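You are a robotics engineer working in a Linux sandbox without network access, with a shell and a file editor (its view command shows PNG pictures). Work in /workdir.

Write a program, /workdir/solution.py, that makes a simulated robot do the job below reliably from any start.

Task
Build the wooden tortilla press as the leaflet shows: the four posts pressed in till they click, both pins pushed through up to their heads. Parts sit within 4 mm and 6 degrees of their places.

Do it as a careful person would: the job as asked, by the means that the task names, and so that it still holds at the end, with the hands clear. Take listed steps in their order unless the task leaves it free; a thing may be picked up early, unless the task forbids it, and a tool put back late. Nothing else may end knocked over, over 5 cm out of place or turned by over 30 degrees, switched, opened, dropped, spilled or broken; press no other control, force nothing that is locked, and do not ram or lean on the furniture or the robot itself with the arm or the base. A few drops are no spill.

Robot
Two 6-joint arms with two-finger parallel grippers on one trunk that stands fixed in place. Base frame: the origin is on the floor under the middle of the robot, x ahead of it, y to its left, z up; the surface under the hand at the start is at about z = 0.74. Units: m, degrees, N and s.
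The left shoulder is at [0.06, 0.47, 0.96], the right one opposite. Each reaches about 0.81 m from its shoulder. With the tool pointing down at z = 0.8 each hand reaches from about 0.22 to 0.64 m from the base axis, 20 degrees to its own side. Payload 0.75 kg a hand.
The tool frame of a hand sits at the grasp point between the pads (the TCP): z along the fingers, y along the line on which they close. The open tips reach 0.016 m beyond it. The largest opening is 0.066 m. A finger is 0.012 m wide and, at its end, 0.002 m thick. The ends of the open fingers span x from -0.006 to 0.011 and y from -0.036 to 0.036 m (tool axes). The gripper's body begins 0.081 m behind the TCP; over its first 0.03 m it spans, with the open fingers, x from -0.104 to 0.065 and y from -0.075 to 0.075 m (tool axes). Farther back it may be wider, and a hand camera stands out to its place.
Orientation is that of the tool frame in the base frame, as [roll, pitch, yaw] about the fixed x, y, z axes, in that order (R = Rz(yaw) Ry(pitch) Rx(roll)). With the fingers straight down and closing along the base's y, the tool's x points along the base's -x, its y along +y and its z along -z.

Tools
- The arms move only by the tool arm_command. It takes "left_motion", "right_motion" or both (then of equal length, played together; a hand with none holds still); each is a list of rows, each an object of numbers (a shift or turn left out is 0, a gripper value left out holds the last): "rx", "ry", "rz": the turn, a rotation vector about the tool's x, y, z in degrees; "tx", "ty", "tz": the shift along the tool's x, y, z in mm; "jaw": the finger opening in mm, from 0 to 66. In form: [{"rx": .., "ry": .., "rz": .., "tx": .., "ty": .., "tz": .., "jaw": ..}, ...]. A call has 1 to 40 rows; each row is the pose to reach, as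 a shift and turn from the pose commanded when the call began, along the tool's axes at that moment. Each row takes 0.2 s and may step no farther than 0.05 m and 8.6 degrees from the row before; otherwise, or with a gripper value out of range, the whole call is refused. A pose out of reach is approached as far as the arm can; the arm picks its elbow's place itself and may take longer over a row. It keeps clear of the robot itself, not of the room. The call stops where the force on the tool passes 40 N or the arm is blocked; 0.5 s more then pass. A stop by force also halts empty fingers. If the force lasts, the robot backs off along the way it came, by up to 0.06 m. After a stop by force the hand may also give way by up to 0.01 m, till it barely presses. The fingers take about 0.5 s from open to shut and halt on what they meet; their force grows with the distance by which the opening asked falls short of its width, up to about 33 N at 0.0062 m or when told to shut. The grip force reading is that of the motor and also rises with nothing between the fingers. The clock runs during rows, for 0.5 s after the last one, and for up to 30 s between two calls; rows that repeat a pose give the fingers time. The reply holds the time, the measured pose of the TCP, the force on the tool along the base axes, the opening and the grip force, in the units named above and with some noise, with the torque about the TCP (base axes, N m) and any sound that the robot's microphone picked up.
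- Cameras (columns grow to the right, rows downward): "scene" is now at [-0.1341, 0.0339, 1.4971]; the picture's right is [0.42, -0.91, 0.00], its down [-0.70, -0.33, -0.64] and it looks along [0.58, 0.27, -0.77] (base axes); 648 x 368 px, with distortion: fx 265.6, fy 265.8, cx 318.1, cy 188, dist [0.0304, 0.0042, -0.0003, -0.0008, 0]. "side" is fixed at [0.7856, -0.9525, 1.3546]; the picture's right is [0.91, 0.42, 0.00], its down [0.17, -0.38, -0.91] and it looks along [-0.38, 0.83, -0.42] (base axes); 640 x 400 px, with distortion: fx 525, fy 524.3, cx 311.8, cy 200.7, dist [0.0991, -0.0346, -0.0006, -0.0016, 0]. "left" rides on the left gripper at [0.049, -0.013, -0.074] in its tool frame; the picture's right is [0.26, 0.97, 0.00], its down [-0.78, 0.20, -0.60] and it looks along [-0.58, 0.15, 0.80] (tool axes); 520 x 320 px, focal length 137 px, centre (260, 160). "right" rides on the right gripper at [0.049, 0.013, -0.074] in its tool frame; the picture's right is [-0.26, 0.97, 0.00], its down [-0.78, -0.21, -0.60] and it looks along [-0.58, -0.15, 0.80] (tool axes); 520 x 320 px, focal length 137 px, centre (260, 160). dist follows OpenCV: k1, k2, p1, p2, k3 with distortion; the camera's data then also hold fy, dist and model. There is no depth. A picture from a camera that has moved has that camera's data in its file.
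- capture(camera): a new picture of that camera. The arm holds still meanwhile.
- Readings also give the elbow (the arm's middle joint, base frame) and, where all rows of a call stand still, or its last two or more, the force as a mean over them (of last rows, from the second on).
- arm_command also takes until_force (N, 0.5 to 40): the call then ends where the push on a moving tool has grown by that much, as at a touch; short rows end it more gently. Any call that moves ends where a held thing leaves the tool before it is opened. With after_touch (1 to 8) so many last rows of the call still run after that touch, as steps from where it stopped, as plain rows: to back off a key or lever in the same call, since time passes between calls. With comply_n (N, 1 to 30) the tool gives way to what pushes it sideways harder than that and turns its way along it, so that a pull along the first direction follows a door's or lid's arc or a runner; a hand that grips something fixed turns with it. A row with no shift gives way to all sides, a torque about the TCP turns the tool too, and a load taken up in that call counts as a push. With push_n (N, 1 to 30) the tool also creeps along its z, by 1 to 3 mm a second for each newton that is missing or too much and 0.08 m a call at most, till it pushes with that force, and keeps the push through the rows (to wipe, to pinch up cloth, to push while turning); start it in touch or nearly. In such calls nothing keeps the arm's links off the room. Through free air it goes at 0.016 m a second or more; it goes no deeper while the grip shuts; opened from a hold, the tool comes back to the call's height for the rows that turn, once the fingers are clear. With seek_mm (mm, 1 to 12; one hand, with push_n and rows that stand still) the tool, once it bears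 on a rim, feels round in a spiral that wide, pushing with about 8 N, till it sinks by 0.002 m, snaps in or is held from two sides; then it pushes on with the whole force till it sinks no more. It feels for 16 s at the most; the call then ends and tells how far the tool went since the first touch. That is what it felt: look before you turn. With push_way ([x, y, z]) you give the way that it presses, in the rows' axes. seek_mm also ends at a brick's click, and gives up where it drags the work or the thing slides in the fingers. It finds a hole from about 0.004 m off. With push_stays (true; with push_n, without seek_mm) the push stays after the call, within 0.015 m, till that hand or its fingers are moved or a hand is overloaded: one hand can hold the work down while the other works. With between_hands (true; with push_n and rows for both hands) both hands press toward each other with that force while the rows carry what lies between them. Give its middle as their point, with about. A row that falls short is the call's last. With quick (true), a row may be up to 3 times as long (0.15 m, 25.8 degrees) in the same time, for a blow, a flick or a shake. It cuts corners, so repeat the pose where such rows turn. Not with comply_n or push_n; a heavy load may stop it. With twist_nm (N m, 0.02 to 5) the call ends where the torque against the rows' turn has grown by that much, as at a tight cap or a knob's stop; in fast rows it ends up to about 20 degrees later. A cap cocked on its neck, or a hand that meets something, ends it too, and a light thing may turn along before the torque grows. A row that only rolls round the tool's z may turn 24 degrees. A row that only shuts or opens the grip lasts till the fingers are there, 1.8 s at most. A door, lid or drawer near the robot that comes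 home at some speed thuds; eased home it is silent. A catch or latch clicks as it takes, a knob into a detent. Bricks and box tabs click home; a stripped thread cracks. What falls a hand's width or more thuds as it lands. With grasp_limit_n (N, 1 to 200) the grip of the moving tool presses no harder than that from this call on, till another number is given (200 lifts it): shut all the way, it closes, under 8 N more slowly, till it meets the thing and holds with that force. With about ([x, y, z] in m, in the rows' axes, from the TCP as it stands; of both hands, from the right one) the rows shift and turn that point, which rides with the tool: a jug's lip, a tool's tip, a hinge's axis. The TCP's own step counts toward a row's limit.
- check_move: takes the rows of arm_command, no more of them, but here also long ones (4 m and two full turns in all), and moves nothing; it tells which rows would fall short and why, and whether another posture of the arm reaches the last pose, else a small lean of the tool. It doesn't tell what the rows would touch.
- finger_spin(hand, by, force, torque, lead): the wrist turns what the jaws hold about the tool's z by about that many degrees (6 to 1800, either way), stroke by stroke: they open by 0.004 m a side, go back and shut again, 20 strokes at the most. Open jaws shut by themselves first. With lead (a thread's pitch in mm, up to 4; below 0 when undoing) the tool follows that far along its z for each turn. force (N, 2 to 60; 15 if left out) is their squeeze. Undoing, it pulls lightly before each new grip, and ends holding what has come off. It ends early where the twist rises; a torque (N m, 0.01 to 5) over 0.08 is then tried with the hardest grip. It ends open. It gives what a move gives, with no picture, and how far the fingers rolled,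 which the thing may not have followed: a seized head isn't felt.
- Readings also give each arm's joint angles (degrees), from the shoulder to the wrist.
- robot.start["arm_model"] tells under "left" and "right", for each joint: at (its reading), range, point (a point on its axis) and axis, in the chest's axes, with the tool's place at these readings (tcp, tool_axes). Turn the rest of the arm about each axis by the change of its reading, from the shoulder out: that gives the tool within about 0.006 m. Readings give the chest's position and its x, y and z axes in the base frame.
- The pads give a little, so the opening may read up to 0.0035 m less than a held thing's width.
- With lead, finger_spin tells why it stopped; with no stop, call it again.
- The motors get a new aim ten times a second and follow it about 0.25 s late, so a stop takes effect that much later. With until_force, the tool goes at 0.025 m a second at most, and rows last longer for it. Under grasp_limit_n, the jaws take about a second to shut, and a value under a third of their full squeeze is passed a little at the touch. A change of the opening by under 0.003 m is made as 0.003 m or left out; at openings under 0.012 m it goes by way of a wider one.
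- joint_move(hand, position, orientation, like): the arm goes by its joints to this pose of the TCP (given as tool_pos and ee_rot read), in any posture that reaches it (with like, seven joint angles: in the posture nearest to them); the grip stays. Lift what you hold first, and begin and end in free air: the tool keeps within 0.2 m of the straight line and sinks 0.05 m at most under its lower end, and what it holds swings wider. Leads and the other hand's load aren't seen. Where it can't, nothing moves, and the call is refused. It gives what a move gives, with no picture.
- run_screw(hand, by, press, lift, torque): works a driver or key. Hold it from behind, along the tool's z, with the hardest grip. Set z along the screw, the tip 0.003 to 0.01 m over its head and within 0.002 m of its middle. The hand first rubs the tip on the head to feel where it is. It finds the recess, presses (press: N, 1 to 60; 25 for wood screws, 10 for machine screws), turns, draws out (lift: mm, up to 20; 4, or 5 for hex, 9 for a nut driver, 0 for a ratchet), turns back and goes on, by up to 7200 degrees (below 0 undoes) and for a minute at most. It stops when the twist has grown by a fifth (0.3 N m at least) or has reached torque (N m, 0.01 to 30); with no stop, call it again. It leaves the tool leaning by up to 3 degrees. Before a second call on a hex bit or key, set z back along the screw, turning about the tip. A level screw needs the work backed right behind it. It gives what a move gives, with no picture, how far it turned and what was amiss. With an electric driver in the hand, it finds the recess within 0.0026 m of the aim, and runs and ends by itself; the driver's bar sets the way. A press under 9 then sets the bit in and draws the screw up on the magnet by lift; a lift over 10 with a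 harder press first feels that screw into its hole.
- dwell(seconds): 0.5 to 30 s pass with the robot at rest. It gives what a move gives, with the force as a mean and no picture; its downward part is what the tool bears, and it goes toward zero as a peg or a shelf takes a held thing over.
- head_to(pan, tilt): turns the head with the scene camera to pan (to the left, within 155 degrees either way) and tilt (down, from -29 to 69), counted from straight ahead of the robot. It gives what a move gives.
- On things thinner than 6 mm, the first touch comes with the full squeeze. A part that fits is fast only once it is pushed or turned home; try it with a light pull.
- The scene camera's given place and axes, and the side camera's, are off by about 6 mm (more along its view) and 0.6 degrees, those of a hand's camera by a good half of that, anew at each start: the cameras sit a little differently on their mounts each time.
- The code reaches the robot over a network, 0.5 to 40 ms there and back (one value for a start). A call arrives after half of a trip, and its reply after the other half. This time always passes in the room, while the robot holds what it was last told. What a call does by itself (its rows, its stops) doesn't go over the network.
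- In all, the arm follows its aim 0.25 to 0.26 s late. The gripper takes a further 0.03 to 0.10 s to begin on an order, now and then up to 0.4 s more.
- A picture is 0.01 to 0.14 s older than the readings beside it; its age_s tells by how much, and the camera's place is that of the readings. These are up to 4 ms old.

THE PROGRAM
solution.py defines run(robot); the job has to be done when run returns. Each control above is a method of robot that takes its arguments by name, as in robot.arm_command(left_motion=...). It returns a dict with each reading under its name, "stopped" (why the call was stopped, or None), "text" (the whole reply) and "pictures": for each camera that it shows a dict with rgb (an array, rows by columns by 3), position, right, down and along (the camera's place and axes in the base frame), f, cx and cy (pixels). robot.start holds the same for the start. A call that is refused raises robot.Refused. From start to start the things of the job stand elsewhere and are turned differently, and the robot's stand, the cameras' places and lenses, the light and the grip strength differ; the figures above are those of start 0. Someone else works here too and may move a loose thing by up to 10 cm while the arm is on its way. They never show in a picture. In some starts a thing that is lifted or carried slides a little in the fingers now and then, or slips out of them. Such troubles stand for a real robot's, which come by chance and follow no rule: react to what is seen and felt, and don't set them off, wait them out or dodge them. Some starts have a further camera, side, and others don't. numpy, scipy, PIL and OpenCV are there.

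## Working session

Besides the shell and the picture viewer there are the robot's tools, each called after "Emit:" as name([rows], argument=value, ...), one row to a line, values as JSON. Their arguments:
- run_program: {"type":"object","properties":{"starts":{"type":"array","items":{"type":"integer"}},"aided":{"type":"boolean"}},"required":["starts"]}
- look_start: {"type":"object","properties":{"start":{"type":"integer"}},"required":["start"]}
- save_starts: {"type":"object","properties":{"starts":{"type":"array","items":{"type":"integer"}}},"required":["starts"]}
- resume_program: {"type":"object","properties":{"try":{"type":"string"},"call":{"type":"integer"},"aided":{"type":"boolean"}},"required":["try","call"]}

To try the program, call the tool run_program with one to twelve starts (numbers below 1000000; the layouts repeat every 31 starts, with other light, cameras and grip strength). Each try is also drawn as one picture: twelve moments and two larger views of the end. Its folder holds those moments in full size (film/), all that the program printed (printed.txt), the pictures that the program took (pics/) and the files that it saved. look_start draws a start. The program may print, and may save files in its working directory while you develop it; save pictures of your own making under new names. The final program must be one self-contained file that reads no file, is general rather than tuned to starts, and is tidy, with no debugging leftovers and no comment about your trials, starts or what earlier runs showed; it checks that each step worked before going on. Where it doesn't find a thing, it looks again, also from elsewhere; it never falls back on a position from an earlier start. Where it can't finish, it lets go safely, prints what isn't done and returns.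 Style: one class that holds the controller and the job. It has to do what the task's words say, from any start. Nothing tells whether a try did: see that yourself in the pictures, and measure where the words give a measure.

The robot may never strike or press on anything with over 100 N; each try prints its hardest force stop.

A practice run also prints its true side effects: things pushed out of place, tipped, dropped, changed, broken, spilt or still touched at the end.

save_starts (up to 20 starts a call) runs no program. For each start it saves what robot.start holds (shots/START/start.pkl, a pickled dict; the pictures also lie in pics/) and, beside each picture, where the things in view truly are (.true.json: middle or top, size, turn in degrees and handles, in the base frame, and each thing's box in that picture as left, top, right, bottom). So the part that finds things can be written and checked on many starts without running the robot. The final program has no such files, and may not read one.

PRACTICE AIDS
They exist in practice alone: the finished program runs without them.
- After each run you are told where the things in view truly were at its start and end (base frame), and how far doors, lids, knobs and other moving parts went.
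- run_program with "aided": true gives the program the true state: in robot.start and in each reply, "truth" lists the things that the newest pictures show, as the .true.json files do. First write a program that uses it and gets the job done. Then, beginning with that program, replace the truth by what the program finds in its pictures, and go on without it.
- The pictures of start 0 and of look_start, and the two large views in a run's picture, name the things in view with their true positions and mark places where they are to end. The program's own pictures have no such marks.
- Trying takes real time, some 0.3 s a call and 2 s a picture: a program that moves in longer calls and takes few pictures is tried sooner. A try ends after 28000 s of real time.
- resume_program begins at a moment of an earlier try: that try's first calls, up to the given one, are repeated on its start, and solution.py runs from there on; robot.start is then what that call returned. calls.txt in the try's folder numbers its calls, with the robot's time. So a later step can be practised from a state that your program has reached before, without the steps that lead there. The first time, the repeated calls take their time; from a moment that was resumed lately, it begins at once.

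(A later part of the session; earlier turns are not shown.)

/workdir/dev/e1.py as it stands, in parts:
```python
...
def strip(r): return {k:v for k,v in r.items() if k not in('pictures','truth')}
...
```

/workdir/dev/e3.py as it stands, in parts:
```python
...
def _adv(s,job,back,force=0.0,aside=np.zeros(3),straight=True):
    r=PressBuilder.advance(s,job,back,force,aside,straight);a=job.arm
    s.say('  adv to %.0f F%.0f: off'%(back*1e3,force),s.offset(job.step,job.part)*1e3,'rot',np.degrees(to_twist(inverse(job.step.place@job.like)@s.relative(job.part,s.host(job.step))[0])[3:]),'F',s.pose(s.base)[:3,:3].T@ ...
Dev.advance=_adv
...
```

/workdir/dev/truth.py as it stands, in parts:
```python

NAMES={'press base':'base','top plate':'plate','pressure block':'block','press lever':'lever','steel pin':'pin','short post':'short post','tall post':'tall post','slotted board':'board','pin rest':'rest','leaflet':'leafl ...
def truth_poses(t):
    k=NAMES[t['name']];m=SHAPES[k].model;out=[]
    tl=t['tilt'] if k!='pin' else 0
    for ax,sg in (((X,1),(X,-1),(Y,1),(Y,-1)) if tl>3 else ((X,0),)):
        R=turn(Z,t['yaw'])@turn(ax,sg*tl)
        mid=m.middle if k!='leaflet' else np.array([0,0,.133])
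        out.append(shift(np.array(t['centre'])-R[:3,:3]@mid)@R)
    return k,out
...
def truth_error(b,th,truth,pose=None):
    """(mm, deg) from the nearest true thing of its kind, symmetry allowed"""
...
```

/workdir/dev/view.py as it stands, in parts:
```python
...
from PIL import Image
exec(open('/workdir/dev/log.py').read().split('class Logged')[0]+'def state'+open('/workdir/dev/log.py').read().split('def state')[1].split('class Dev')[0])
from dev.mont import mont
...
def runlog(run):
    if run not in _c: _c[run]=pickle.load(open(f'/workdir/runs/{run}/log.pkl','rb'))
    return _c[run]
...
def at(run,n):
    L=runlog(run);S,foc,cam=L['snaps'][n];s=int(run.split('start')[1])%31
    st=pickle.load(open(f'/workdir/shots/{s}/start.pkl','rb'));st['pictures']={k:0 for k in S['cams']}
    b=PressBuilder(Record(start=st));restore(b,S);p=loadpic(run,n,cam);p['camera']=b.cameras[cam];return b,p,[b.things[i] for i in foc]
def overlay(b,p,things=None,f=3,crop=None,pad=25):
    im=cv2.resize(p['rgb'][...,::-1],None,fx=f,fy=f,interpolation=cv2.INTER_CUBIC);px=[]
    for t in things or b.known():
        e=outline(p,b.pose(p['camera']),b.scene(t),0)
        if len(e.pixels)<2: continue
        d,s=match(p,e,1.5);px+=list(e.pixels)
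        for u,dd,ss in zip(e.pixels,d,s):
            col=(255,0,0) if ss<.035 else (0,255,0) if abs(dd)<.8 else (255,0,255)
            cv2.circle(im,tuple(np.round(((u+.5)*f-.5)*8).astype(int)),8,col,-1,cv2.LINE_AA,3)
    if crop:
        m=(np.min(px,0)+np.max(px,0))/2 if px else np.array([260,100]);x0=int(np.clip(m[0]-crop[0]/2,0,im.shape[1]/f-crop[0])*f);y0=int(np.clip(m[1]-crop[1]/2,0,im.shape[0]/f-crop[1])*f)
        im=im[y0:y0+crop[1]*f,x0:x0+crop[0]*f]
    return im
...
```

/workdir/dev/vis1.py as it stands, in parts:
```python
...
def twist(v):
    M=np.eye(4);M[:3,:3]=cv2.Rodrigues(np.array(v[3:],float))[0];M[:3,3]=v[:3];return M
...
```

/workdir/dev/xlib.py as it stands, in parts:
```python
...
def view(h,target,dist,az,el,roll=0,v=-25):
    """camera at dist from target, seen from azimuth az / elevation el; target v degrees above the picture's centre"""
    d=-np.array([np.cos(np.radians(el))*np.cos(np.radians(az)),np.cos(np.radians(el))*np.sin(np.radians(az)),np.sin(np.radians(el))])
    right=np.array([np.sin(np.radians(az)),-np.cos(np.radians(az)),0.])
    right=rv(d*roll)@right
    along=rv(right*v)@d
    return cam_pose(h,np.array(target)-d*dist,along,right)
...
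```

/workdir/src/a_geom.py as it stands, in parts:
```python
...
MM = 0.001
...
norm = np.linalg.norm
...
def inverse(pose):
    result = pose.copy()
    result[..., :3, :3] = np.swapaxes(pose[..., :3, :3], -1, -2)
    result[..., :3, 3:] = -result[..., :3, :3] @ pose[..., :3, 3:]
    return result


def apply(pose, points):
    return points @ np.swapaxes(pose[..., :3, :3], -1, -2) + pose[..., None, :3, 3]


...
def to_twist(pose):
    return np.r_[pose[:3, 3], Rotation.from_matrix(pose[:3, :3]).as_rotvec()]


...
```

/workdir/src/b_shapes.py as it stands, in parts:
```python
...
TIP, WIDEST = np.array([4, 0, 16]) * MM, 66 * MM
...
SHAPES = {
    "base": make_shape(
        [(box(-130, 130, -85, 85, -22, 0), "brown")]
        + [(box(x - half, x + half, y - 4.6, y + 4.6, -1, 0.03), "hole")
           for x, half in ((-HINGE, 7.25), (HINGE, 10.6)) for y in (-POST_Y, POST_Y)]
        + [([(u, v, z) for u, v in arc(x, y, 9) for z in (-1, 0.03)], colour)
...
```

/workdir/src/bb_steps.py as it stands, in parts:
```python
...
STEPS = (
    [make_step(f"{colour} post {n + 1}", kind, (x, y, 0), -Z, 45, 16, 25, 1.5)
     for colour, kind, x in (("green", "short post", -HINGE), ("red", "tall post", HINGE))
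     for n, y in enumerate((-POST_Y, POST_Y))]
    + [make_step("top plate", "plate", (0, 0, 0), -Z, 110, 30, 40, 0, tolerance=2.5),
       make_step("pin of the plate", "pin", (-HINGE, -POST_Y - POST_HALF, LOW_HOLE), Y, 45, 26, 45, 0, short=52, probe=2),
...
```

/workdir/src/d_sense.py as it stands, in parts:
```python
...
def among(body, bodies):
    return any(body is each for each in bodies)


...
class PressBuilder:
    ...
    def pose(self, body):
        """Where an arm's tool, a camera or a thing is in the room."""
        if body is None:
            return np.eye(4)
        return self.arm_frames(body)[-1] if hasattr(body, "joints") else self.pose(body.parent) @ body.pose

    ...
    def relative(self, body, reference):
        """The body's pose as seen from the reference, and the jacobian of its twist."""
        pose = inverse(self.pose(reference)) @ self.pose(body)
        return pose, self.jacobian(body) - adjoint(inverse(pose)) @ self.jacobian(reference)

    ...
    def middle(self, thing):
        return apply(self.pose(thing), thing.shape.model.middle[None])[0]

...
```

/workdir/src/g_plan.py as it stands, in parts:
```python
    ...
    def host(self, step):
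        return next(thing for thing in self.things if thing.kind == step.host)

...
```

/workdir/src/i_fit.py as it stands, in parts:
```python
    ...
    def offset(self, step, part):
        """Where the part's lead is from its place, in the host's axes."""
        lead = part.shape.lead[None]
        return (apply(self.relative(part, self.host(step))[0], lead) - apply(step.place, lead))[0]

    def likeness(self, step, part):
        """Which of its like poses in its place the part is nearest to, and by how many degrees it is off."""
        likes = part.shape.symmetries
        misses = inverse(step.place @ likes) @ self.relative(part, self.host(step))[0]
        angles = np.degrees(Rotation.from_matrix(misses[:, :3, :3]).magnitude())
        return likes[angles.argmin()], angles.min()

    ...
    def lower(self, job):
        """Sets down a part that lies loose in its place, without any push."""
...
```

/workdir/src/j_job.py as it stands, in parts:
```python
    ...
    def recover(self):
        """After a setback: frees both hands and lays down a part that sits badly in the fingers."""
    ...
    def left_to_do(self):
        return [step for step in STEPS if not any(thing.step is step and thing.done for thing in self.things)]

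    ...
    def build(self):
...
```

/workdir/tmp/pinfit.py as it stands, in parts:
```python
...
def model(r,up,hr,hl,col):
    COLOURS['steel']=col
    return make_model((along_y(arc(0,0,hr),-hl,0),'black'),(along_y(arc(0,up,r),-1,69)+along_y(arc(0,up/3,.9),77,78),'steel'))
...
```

```bash
cd /workdir && cat > dev/lint.py <<'EOF'
import ast,builtins,symtable,sys,re,collections
src=open(sys.argv[1] if len(sys.argv)>1 else '/workdir/solution.py').read()
top=symtable.symtable(src,'s','exec');glob={s.get_name() for s in top.get_symbols() if s.is_assigned() or s.is_imported() or s.is_namespace()}
used=collections.Counter()
def walk(t):
    for s in t.get_symbols():
        n=s.get_name()
        if s.is_global() and s.is_referenced():
            used[n]+=1
            if n not in glob and not hasattr(builtins,n): print('undefined',n,'in',t.get_name())
        if t.get_type()=='function' and s.is_local() and not s.is_referenced() and not n.startswith(('_','.')) and n!='self' and not any(n in [x.get_name() for x in c.get_symbols()] for c in t.get_children()): print('unused local',n,'in',t.get_name())
    for c in t.get_children(): walk(c)
walk(top)
for n in sorted(glob):
    if not used[n] and len(re.findall(r'\b'+n+r'\b',src))<2: print('unused global',n)
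tree=ast.parse(src);meths={f.name for c in tree.body if isinstance(c,ast.ClassDef) for f in c.body if isinstance(f,ast.FunctionDef)}
loads={n.attr for n in ast.walk(tree) if isinstance(n,ast.Attribute) and isinstance(n.ctx,ast.Load)}
stores={n.attr for n in ast.walk(tree) if isinstance(n,ast.Attribute) and isinstance(n.ctx,ast.Store)}|{k.arg for n in ast.walk(tree) if isinstance(n,ast.Call) and getattr(n.func,'id',getattr(n.func,'attr',''))in('Record','add_body') for k in n.keywords}
selfs={n.attr for n in ast.walk(tree) if isinstance(n,ast.Attribute) and isinstance(n.value,ast.Name) and n.value.id=='self'}
print('self attrs undefined',selfs-meths-stores);print('methods unused',meths-loads-{'__init__'});print('fields unused',stores-loads-{None})
for i,l in enumerate(src.split('\n')):
    if len(l)>120 and '-l' in sys.argv: print('long',i+1,len(l))
EOF
./mk && ./py dev/lint.py; ls runs | tail -30; cat dev/sub.py dev/mont.py
```

```text
unused local point in joint_torques
unused local force in joint_torques
unused local places in gravity_torques
unused local weights in gravity_torques
unused local pitch in postures
unused local y0 in box
unused local y1 in box
unused local z0 in box
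unused local z1 in box
unused local ys in along_y
unused local most in make_model
unused local name in genexpr
unused local step in skin
unused local pose in placed
unused local way in finger_corners
unused local finger in handovers
unused local sight in outline
unused local aside in outline
unused local view in evidence
unused local maps in evidence
unused local camera in study
unused local scene in study
unused local thing in level
unused local thing in search_pictures
unused local marks in play
unused local without in furniture
unused local onward in plan_pick
unused local cost in plan_pick
unused local step in onward
unused local shape in onward
unused local table in onward
unused local handed in onward
unused local cost in regrip
unused global GIVE
unused global OFFSETS
self attrs undefined set()
methods unused set()
fields unused {'force'}
010_start7
011_start28
011_start3
011_start7
012_start13
012_start23
012_start28
012_start29
012_start7
012_start8
013_start29
014_start1
014_start14
014_start28
014_start29
014_start7
014_start8
015_start8
016_start10
016_start15
016_start17
016_start2
016_start20
016_start21
016_start24
016_start25
016_start27
016_start4
016_start5
016_start6
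import re,glob
def _files(f): return [('/workdir/'+f)] if f else sorted(glob.glob('/workdir/src/*.py'))
def sub(a,b,f=None,all=False):
    fs=[x for x in _files(f) if a in open(x).read()];assert len(fs)==1 or (all and fs),(a,fs)
    for x in fs:
        s=open(x).read();assert all or s.count(a)==1,('multi',a);open(x,'w').write(s.replace(a,b))
def redef(name,new,f=None):
    """replace a method or function by name"""
    fs=[x for x in _files(f) if re.search(r'^(    )?def '+name+r'\(',open(x).read(),re.M)];assert len(fs)==1,(name,fs)
    s=open(fs[0]).read()
    m=re.search(r'^    def '+name+r'\(.*?(?=^    (def |@|# ---)|^\S|\Z)',s,re.S|re.M) or re.search(r'^def '+name+r'\(.*?(?=^[^\s]|\Z)',s,re.S|re.M)
    old=m.group(0);tail=old[len(old.rstrip('\n')):]
    open(fs[0],'w').write(s[:m.start()]+(new.strip('\n')+tail if new.strip() else '')+s[m.end():])
import cv2,numpy as np
def mont(ims,n,f='tmp/m.png',labels=None):
    ims=[np.ascontiguousarray(i) for i in ims]
    H=max(i.shape[0] for i in ims);W=max(i.shape[1] for i in ims)
    ims=[cv2.copyMakeBorder(i,0,H-i.shape[0],0,W-i.shape[1],0) for i in ims]
    for k,i in enumerate(ims): cv2.putText(i,str(labels[k]) if labels else str(k),(4,16),0,0.55,(255,255,0),1,cv2.LINE_AA)
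    while len(ims)%n: ims.append(ims[0]*0)
    cv2.imwrite(f,np.vstack([np.hstack(ims[i:i+n]) for i in range(0,len(ims),n)]))
def scatter(x,y,c=None,w=330,h=300,xl=None,yl=None,grid=(1,.25)):
    x,y=np.array(x),np.array(y);xl=xl or (x.min()-.1,x.max()+.1);yl=yl or (np.percentile(y,1)-.1,np.percentile(y,99)+.1);im=np.zeros((h,w,3),np.uint8)
    X=lambda v:int((v-xl[0])/(xl[1]-xl[0])*w);Y=lambda v:int(h-(v-yl[0])/(yl[1]-yl[0])*h)
    for g in range(-60,61):
        col=(130,)*3 if g==0 else (55,)*3;cv2.line(im,(X(g*grid[0]),0),(X(g*grid[0]),h),col);cv2.line(im,(0,Y(g*grid[1])),(w,Y(g*grid[1])),col)
    c=np.zeros(len(x)) if c is None else np.array(c,float);c=(c-c.min())/(np.ptp(c)+1e-9);cm=cv2.applyColorMap((40+c*200).astype(np.uint8)[:,None],cv2.COLORMAP_JET)[:,0]
    for a,b,k in zip(x,y,cm): cv2.circle(im,(X(a),Y(b)),2,k.tolist(),-1)
    return im
```

```bash
cd /workdir && df -h . | tail -1; du -sh runs; cat > dev/snap.py <<'EOF'

import pickle,time,traceback,copy,io,zlib
np.set_printoptions(suppress=True,precision=1,linewidth=220)
def state(b):
    ids={id(v):('shape',k) for k,v in SHAPES.items()};ids.update({id(s):('step',s.name) for s in STEPS})
    class P(pickle.Pickler):
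        def persistent_id(s,o): return ids.get(id(o))
    d={k:v for k,v in vars(b).items() if k not in('robot','lenses','snaps','say','res','tops')};d['covariance']=np.triu(d['covariance']).astype(np.float32)
    f=io.BytesIO();P(f).dump(d);return zlib.compress(f.getvalue(),1)
def restore(b,S):
    class U(pickle.Unpickler):
        def persistent_load(s,p): return SHAPES[p[1]] if p[0]=='shape' else [x for x in STEPS if x.name==p[1]][0]
    d=U(io.BytesIO(zlib.decompress(S))).load();c=d['covariance'].astype(float);d['covariance']=c+np.triu(c,1).T
    for a in d['arms'].values():
        for k,v in vars(b.arms[a.side]).items(): vars(a).setdefault(k,v)
    for t,u in zip(d['things'],b.things):
        for k,v in vars(u).items(): vars(t).setdefault(k,v)
    vars(b).update(d)
EOF
cat > dev/log.py <<'EOF'

class Logged:
    def __init__(s,robot):
        s.r=robot;s.start=robot.start;s.Refused=robot.Refused;s.n=0;s.t=robot.start.get('time',0);s.f=open('log.txt','w');s.calls=[];s.truth=[];s.last=robot.start
    def say(s,*a): print('%3d %5.0f'%(s.n,s.t),*a,file=s.f,flush=True)
    def __getattr__(s,name):
        def call(**kw):
            try: r=getattr(s.r,name)(**kw)
            except s.Refused as e: s.say('   !! refused',name,e);raise
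            s.n+=1;s.t=r.get('time',s.t)
            if name=='capture': s.truth=r.get('truth') or []
            else: s.last=r
            s.calls.append((s.n,name,kw,{k:v for k,v in r.items() if k!='pictures'}))
            snd=[l for l in r['text'].split('\n') if any(w in l.lower() for w in('sound','heard','click','thud','note','seek','felt'))]
            if r.get('stopped') or snd: s.say('   !!',name,r.get('stopped'),snd)
            return r
        return call
def _nm(x): return getattr(x,'side',None) or getattr(x,'name',None) or getattr(x,'kind',None) or getattr(getattr(x,'arm',0),'side',None) or ''
def trace(cls,*names):
    for n in names:
        def wrap(f,n=n):
            def g(self,*a,**k):
                self.robot.say(n,*map(_nm,a))
                return f(self,*a,**k)
            return g
        setattr(cls,n,wrap(getattr(cls,n)))
def timed(cls,*names):
    for n in names:
        def wrap(f,n=n):
            def g(self,*a,**k):
                t=time.process_time();r=f(self,*a,**k);t=time.process_time()-t
                if t>3: self.robot.say('     cpu',n,'%.1f'%t)
                return r
            return g
        setattr(cls,n,wrap(getattr(cls,n)))
class Dev(PressBuilder):
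    def __init__(s,robot):
        s.snaps={};s.tops={};s.res=[];PressBuilder.__init__(s,Logged(robot));s.say=s.robot.say
    def err(s,t): return '[%.0fmm %.0fd]'%truth_error(s,t,s.robot.truth) if s.robot.truth else ''
    def photograph(s,name):
        p=PressBuilder.photograph(s,name);s.snaps[s.robot.n]=(state(s),[],name);return p
    def study(s,picture,focus=()):
        name=[k for k,c in s.cameras.items() if c is picture['camera']][0]
        s.snaps[s.robot.n]=(state(s),[i for i,t in enumerate(s.things) if among(t,focus)],name)
        s.res=[];PressBuilder.study(s,picture,focus);s.say('  look',name,' '.join(s.res))
    def sight(s,picture,thing,in_focus,guess=None):
        r=PressBuilder.sight(s,picture,thing,in_focus,guess)
        if in_focus or (r and r.count>40 and not thing.seen): s.res.append('%s%s:%s'%('*' if in_focus else '',thing.kind.replace(' ','_'),'%.2f/%d'%(r.share,r.count)+('(%.1fmm %.1fd)'%(norm(r.twist[:3])*1e3,np.degrees(norm(r.twist[3:]))) if in_focus else '') if r else 'none')+(s.err(thing) if not thing.seen else ''))
        return r
    def detect(s,picture,thing,near=None):
        r=PressBuilder.detect(s,picture,thing,near);s.say('  detect',thing.kind,'%.2f'%r,s.middle(thing)*1e3 if r else '',s.err(thing) if r else '');return r
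    def settle(s,arm,tool,tolerance=1.0*MM,point=TIP,tries=4):
        n=s.robot.n;r=PressBuilder.settle(s,arm,tool,tolerance,point,tries);m=inverse(tool)@s.pose(arm)
        if not r: s.say('  settle',s.robot.n-n,'calls miss',(apply(m,point[None])-point)[0]*1e3,np.degrees(to_twist(m)[3:]))
        return r
    def close_on(s,arm,part,hold):
        s.say('  close: miss',to_twist(inverse(hold.grip)@s.relative(arm,part)[0])*[1e3,1e3,1e3,57,57,57],'grip at',hold.grip[:3,3]*1e3,'z',hold.grip[:3,2].round(1),'w',hold.width,'cost %.1f'%hold.cost)
        PressBuilder.close_on(s,arm,part,hold);s.say('  closed %.1f'%(arm.opening*1e3),s.robot.last[arm.side+'_grip_force'])
    def drag(s,route):
        s.say('drag',route.part.kind,route.hold.arm.side,'clutch' if route.hold.opening else 'hook','from',s.middle(route.part)*1e3,'by',route.first*1e3,'whole',route.whole*1e3,'cost %.1f'%route.cost)
        PressBuilder.drag(s,route);s.say('  dragged to',s.middle(route.part)*1e3)
    def where(s,step,part):
        like=s.likeness(step,part)[0]
        return 'off %s rot %s'%(s.offset(step,part)*1e3,np.degrees(to_twist(step.place@like@inverse(s.relative(part,s.host(step))[0]))[3:])*-1)
    def true_where(s,step,part):
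        B=[t for t in s.robot.truth if t['name']=='press base'];T=[t for t in s.robot.truth if NAMES.get(t['name'])==part.kind]
        if not B or not T: return ''
        T=min(T,key=lambda t:norm(t['centre']-s.middle(part)));P=truth_poses(B[0])[1][0]
        return 'mid est %s true %s yaw %.0f tilt %.0f base %s %s'%(apply(s.relative(part,s.base)[0],part.shape.model.middle[None])[0]*1e3,apply(inverse(P),np.array([T['centre']]))[0]*1e3,(T['yaw']-B[0]['yaw']+90)%180-90,T['tilt'],B[0]['centre'][:2],B[0]['yaw'])
    def advance(s,job,back,force=0.0,aside=np.zeros(3),straight=True):
        PressBuilder.advance(s,job,back,force,aside,straight);a=job.arm
        s.say('  adv to %.0f F%.0f:'%(back*1e3,force),s.where(job.step,job.part),'F',s.pose(s.base)[:3,:3].T@a.force,'w %.1f'%(a.opening*1e3))
    def observe(s,job):
        PressBuilder.observe(s,job);s.say('    ',s.true_where(job.step,job.part))
    def appraise(s,step,part):
        try: PressBuilder.appraise(s,step,part)
        finally: s.say('appraised',step.name,part.done,s.where(step,part),s.true_where(step,part))
    def attempt(s,step,troubled):
        s.tops[s.robot.n]=(state(s),str(troubled or ''));s.dump();s.say('ATTEMPT',step.name)
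        r=PressBuilder.attempt(s,step,troubled)
        if r: s.say('SETBACK',r,'@',' > '.join(f.name for f in traceback.extract_tb(r.__traceback__) if f.name not in('g','attempt')))
        return r
    def dump(s):
        pickle.dump(dict(calls=s.robot.calls,snaps=s.snaps,tops=s.tops,lenses={k:{a:b for a,b in p.items() if a!='float'} for k,p in s.lenses.items()}),open('log.pkl','wb'))
def resumed(robot):
    """a Dev at the ATTEMPT call of the run named in tmp/resume.txt (or in tmp/resume_<time>.txt), or None"""
    if 'arm_model' in robot.start and robot.start.get('time',1)==0: return None
    best=None
    for line in open('/workdir/tmp/resume.txt').read().strip().split('\n'):
        run,n=line.split();n=int(n);L=pickle.load(open(f'/workdir/runs/{run}/log.pkl','rb'));c=[c[3] for c in L['calls'] if c[0]<=n and 'time' in c[3]][-1]
        d=abs(c['time']-robot.start.get('time',c['time']))
        if not best or d<best[0]: best=(d,run,n,L)
    d,run,n,L=best
    st=pickle.load(open('/workdir/shots/0/start.pkl','rb'));st['pictures']=L['lenses']
    b=Dev(Record(start=st,Refused=robot.Refused));b.robot.r=robot;restore(b,L['tops'][n][0] if n in L['tops'] else L['snaps'][n][0]);b.robot.n=n
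    b.robot.calls=[c for c in L['calls'] if c[0]<=n];b.robot.last=[c[3] for c in b.robot.calls if c[1]!='capture'][-1];b.robot.truth=robot.start.get('truth',[])
    b.robot.first=L['tops'][n][1] if n in L['tops'] else ''
    b.say('resumed',run,n,d);return b
EOF
cat > dev/e6.py <<'EOF'

trace(PressBuilder,'pick','hand_over','approach','enter','press','lower','slide','regrip','set_down','recover','locate','confirm','take_stock','calibrate','finish','release','withdraw')
timed(PressBuilder,'plan_drag','onward','plan_pick','plan_handover','detect','study','inspect','set_down')
def run(robot):
    b=resumed(robot)
    try:
        if b and b.robot.first:
            try: b.recover()
            except Setback as e: b.say('SETBACK in first recover',e)
        b=b or Dev(robot);b.build();b.say('END',[s.name for s in b.left_to_do()])
    except Exception: b.say('CRASH',traceback.format_exc());print('CRASH')
    b.dump()
EOF
cat > mkdev <<'EOF'
#!/bin/bash
cd /workdir; ./mk dev/truth.py dev/snap.py dev/log.py ${1:-dev/e6.py}
EOF
chmod +x mkdev
python3 - <<'EOF'
s=open('/workdir/dev/view.py').read()
s=s.replace("exec(open('/workdir/dev/log.py').read().split('class Logged')[0]+'def state'+open('/workdir/dev/log.py').read().split('def state')[1].split('class Dev')[0])","exec(open('/workdir/dev/snap.py').read())")
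s=s.replace("""    st=pickle.load(open(f'/workdir/shots/{s}/start.pkl','rb'));st['pictures']={k:0 for k in S['cams']}
""","""    st=pickle.load(open(f'/workdir/shots/{s}/start.pkl','rb'));st['pictures']=L['lenses']
""")
s=s.replace("def overlay(","""def top(run,n):
    L=runlog(run);st=pickle.load(open('/workdir/shots/0/start.pkl','rb'));st['pictures']=L['lenses']
    b=PressBuilder(Record(start=st));restore(b,L['tops'][n][0] if n in L['tops'] else L['snaps'][n][0]);return b
def truth_at(run,n): return [c[3].get('truth',[]) for c in runlog(run)['calls'] if c[0]<=n and c[1]=='capture'][-1]
def overlay(""")
open('/workdir/dev/view.py','w').write(s)
EOF
./mkdev; ./py dev/lint.py | grep -v 'unused local'
```

```text
/dev/vda        252G  2.5G   79G   4% /
805M	runs
unused global GIVE
unused global OFFSETS
unused global init_truth
self attrs undefined set()
methods unused {'__getattr__'}
fields unused set()
```

Emit:
run_program(starts=[8,7,28,1], aided=true)

```text
start 8: the program ran to its end; ended at 735 s after 567 calls; force stops 0; side effects: none; picture: runs/017_start8/film.png
truly, at the start (base frame, m): press base middle [0.364, 0.187, 0.751], turned -109.0 degrees; top plate middle [0.311, 0.512, 0.763], turned -94.0 degrees; pressure block middle [0.388, -0.159, 0.757], turned -84.0 degrees; press lever middle [0.595, 0.476, 0.752], turned 139.0 degrees; steel pin middle [0.299, -0.026, 0.764], turned -119.0 degrees; steel pin middle [0.264, -0.088, 0.764], turned -119.0 degrees; short post middle [0.325, -0.248, 0.747], turned -143.0 degrees; short post middle [0.537, 0.104, 0.747], turned -179.0 degrees; tall post middle [0.555, 0.265, 0.747], turned 127.0 degrees; tall post middle [0.611, -0.111, 0.747], turned 94.0 degrees; pin rest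 middle [0.286, -0.06, 0.752], turned -119.0 degrees; slotted board middle [0.485, -0.123, 0.75], turned -97.0 degrees; leaflet middle [0.739, 0.145, 0.873], turned -84.0 degrees
truly, at the end (base frame, m): press base middle [0.377, 0.184, 0.751], turned -117.0 degrees; top plate middle [0.384, 0.199, 0.785], turned -117.0 degrees; pressure block middle [0.377, 0.186, 0.813], turned -118.0 degrees; press lever middle [0.381, 0.193, 0.841], turned -116.0 degrees; steel pin middle [0.423, 0.275, 0.793], turned -117.0 degrees; steel pin middle [0.332, 0.093, 0.842], turned -117.0 degrees; short post middle [0.402, 0.285, 0.777], turned 63.0 degrees; short post middle [0.444, 0.264, 0.777], turned -117.0 degrees; tall post middle [0.311, 0.104, 0.802], turned 63.0 degrees; tall post middle [0.352, 0.083, 0.802], turned 63.0 degrees
The tortilla press is built.

start 7: the program ran to its end; ended at 867 s after 646 calls; force stops 1, the hardest at 46 N; side effects: none; picture: runs/017_start7/film.png
truly, at the start (base frame, m): press base middle [0.402, 0.11, 0.751], turned -8.0 degrees; top plate middle [0.337, 0.412, 0.763], turned 110.0 degrees; pressure block middle [0.541, -0.058, 0.757], turned -175.0 degrees; press lever middle [0.625, 0.383, 0.752], turned -55.0 degrees; steel pin middle [0.286, -0.046, 0.764], turned -89.0 degrees; steel pin middle [0.288, -0.118, 0.764], turned -89.0 degrees; short post middle [0.378, -0.215, 0.747], turned 172.0 degrees; short post middle [0.309, -0.25, 0.747], turned 74.0 degrees; tall post middle [0.557, -0.199, 0.747], turned 10.0 degrees; tall post middle [0.542, -0.341, 0.747], turned 105.0 degrees; pin rest middle [0.292, -0.082, 0.752], turned -89.0 degrees; slotted board middle [0.47, -0.19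, 0.75], turned -90.0 degrees; leaflet middle [0.702, 0.042, 0.873], turned -90.0 degrees
truly, at the end (base frame, m): press base middle [0.55, 0.188, 0.751], turned -9.0 degrees; top plate middle [0.534, 0.189, 0.785], turned -10.0 degrees; pressure block middle [0.541, -0.058, 0.757], turned -175.0 degrees; press lever middle [0.625, 0.383, 0.752], turned -55.0 degrees; steel pin middle [0.431, 0.146, 0.766], turned -19.0 degrees; steel pin middle [0.456, 0.164, 0.796], turned 142.0 degrees; short post middle [0.453, 0.227, 0.777], turned 171.0 degrees; short post middle [0.379, 0.26, 0.747], turned 25.0 degrees; tall post middle [0.654, 0.195, 0.802], turned -9.0 degrees; tall post middle [0.646, 0.148, 0.802], turned 171.0 degrees
Not done: pin of the plate, pressure block, lever, pin of the lever. Last setback: the pin of the plate has not stayed in its place.

start 28: the program ran to its end; ended at 793 s after 611 calls; force stops 0; side effects: woodpress plate is still touched; picture: runs/017_start28/film.png
truly, at the start (base frame, m): press base middle [0.319, 0.07, 0.751], turned 89.0 degrees; top plate middle [0.354, 0.367, 0.763], turned 180.0 degrees; pressure block middle [0.567, -0.166, 0.757], turned -71.0 degrees; press lever middle [0.518, 0.253, 0.752], turned -78.0 degrees; steel pin middle [0.336, -0.137, 0.764], turned -103.0 degrees; steel pin middle [0.319, -0.206, 0.764], turned -103.0 degrees; short post middle [0.367, -0.336, 0.747], turned 81.0 degrees; short post middle [0.5, 0.04, 0.747], turned 137.0 degrees; tall post middle [0.592, -0.297, 0.747], turned 29.0 degrees; tall post middle [0.549, -0.037, 0.747], turned 118.0 degrees; slotted board middle [0.47, -0.19, 0.75], turned -90.0 degrees; pin rest middle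 [0.332, -0.173, 0.752], turned -103.0 degrees
truly, at the end (base frame, m): press base middle [0.277, 0.071, 0.751], turned 109.0 degrees; top plate middle [0.285, 0.058, 0.785], turned 107.0 degrees; pressure block middle [0.28, 0.072, 0.813], turned -73.0 degrees; press lever middle [0.281, 0.063, 0.841], turned 110.0 degrees; steel pin middle [0.244, 0.167, 0.841], turned -71.0 degrees; steel pin middle [0.31, -0.024, 0.793], turned 109.0 degrees; short post middle [0.332, -0.017, 0.777], turned -70.0 degrees; short post middle [0.287, -0.032, 0.777], turned -71.0 degrees; tall post middle [0.266, 0.175, 0.802], turned -71.0 degrees; tall post middle [0.222, 0.16, 0.802], turned 109.0 degrees
The tortilla press is built.

start 1: the program ran to its end; ended at 774 s after 569 calls; force stops 0; side effects: none; picture: runs/017_start1/film.png
truly, at the start (base frame, m): press base middle [0.5, 0.086, 0.751], turned -96.0 degrees; top plate middle [0.364, 0.383, 0.763], turned -78.0 degrees; pressure block middle [0.621, -0.255, 0.757], turned 95.0 degrees; press lever middle [0.612, 0.391, 0.752], turned 92.0 degrees; steel pin middle [0.362, -0.132, 0.764], turned -88.0 degrees; steel pin middle [0.364, -0.203, 0.764], turned -88.0 degrees; short post middle [0.312, -0.296, 0.747], turned -105.0 degrees; short post middle [0.314, 0.153, 0.747], turned -91.0 degrees; tall post middle [0.407, -0.339, 0.747], turned -29.0 degrees; tall post middle [0.609, -0.363, 0.747], turned -90.0 degrees; pin rest middle [0.368, -0.167, 0.752], turned -88.0 degrees; slotted board middle [0.52, -0.19, 0.75], turned -90.0 degrees
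truly, at the end (base frame, m): press base middle [0.499, 0.087, 0.751], turned -96.0 degrees; top plate middle [0.5, 0.104, 0.785], turned -96.0 degrees; pressure block middle [0.499, 0.088, 0.813], turned 83.0 degrees; press lever middle [0.499, 0.097, 0.841], turned -95.0 degrees; steel pin middle [0.509, 0.189, 0.793], turned -96.0 degrees; steel pin middle [0.488, -0.013, 0.842], turned -96.0 degrees; short post middle [0.486, 0.191, 0.777], turned 84.0 degrees; short post middle [0.533, 0.186, 0.777], turned -96.0 degrees; tall post middle [0.511, -0.016, 0.802], turned -95.0 degrees; tall post middle [0.464, -0.011, 0.802], turned -96.0 degrees
The tortilla press is built.
```

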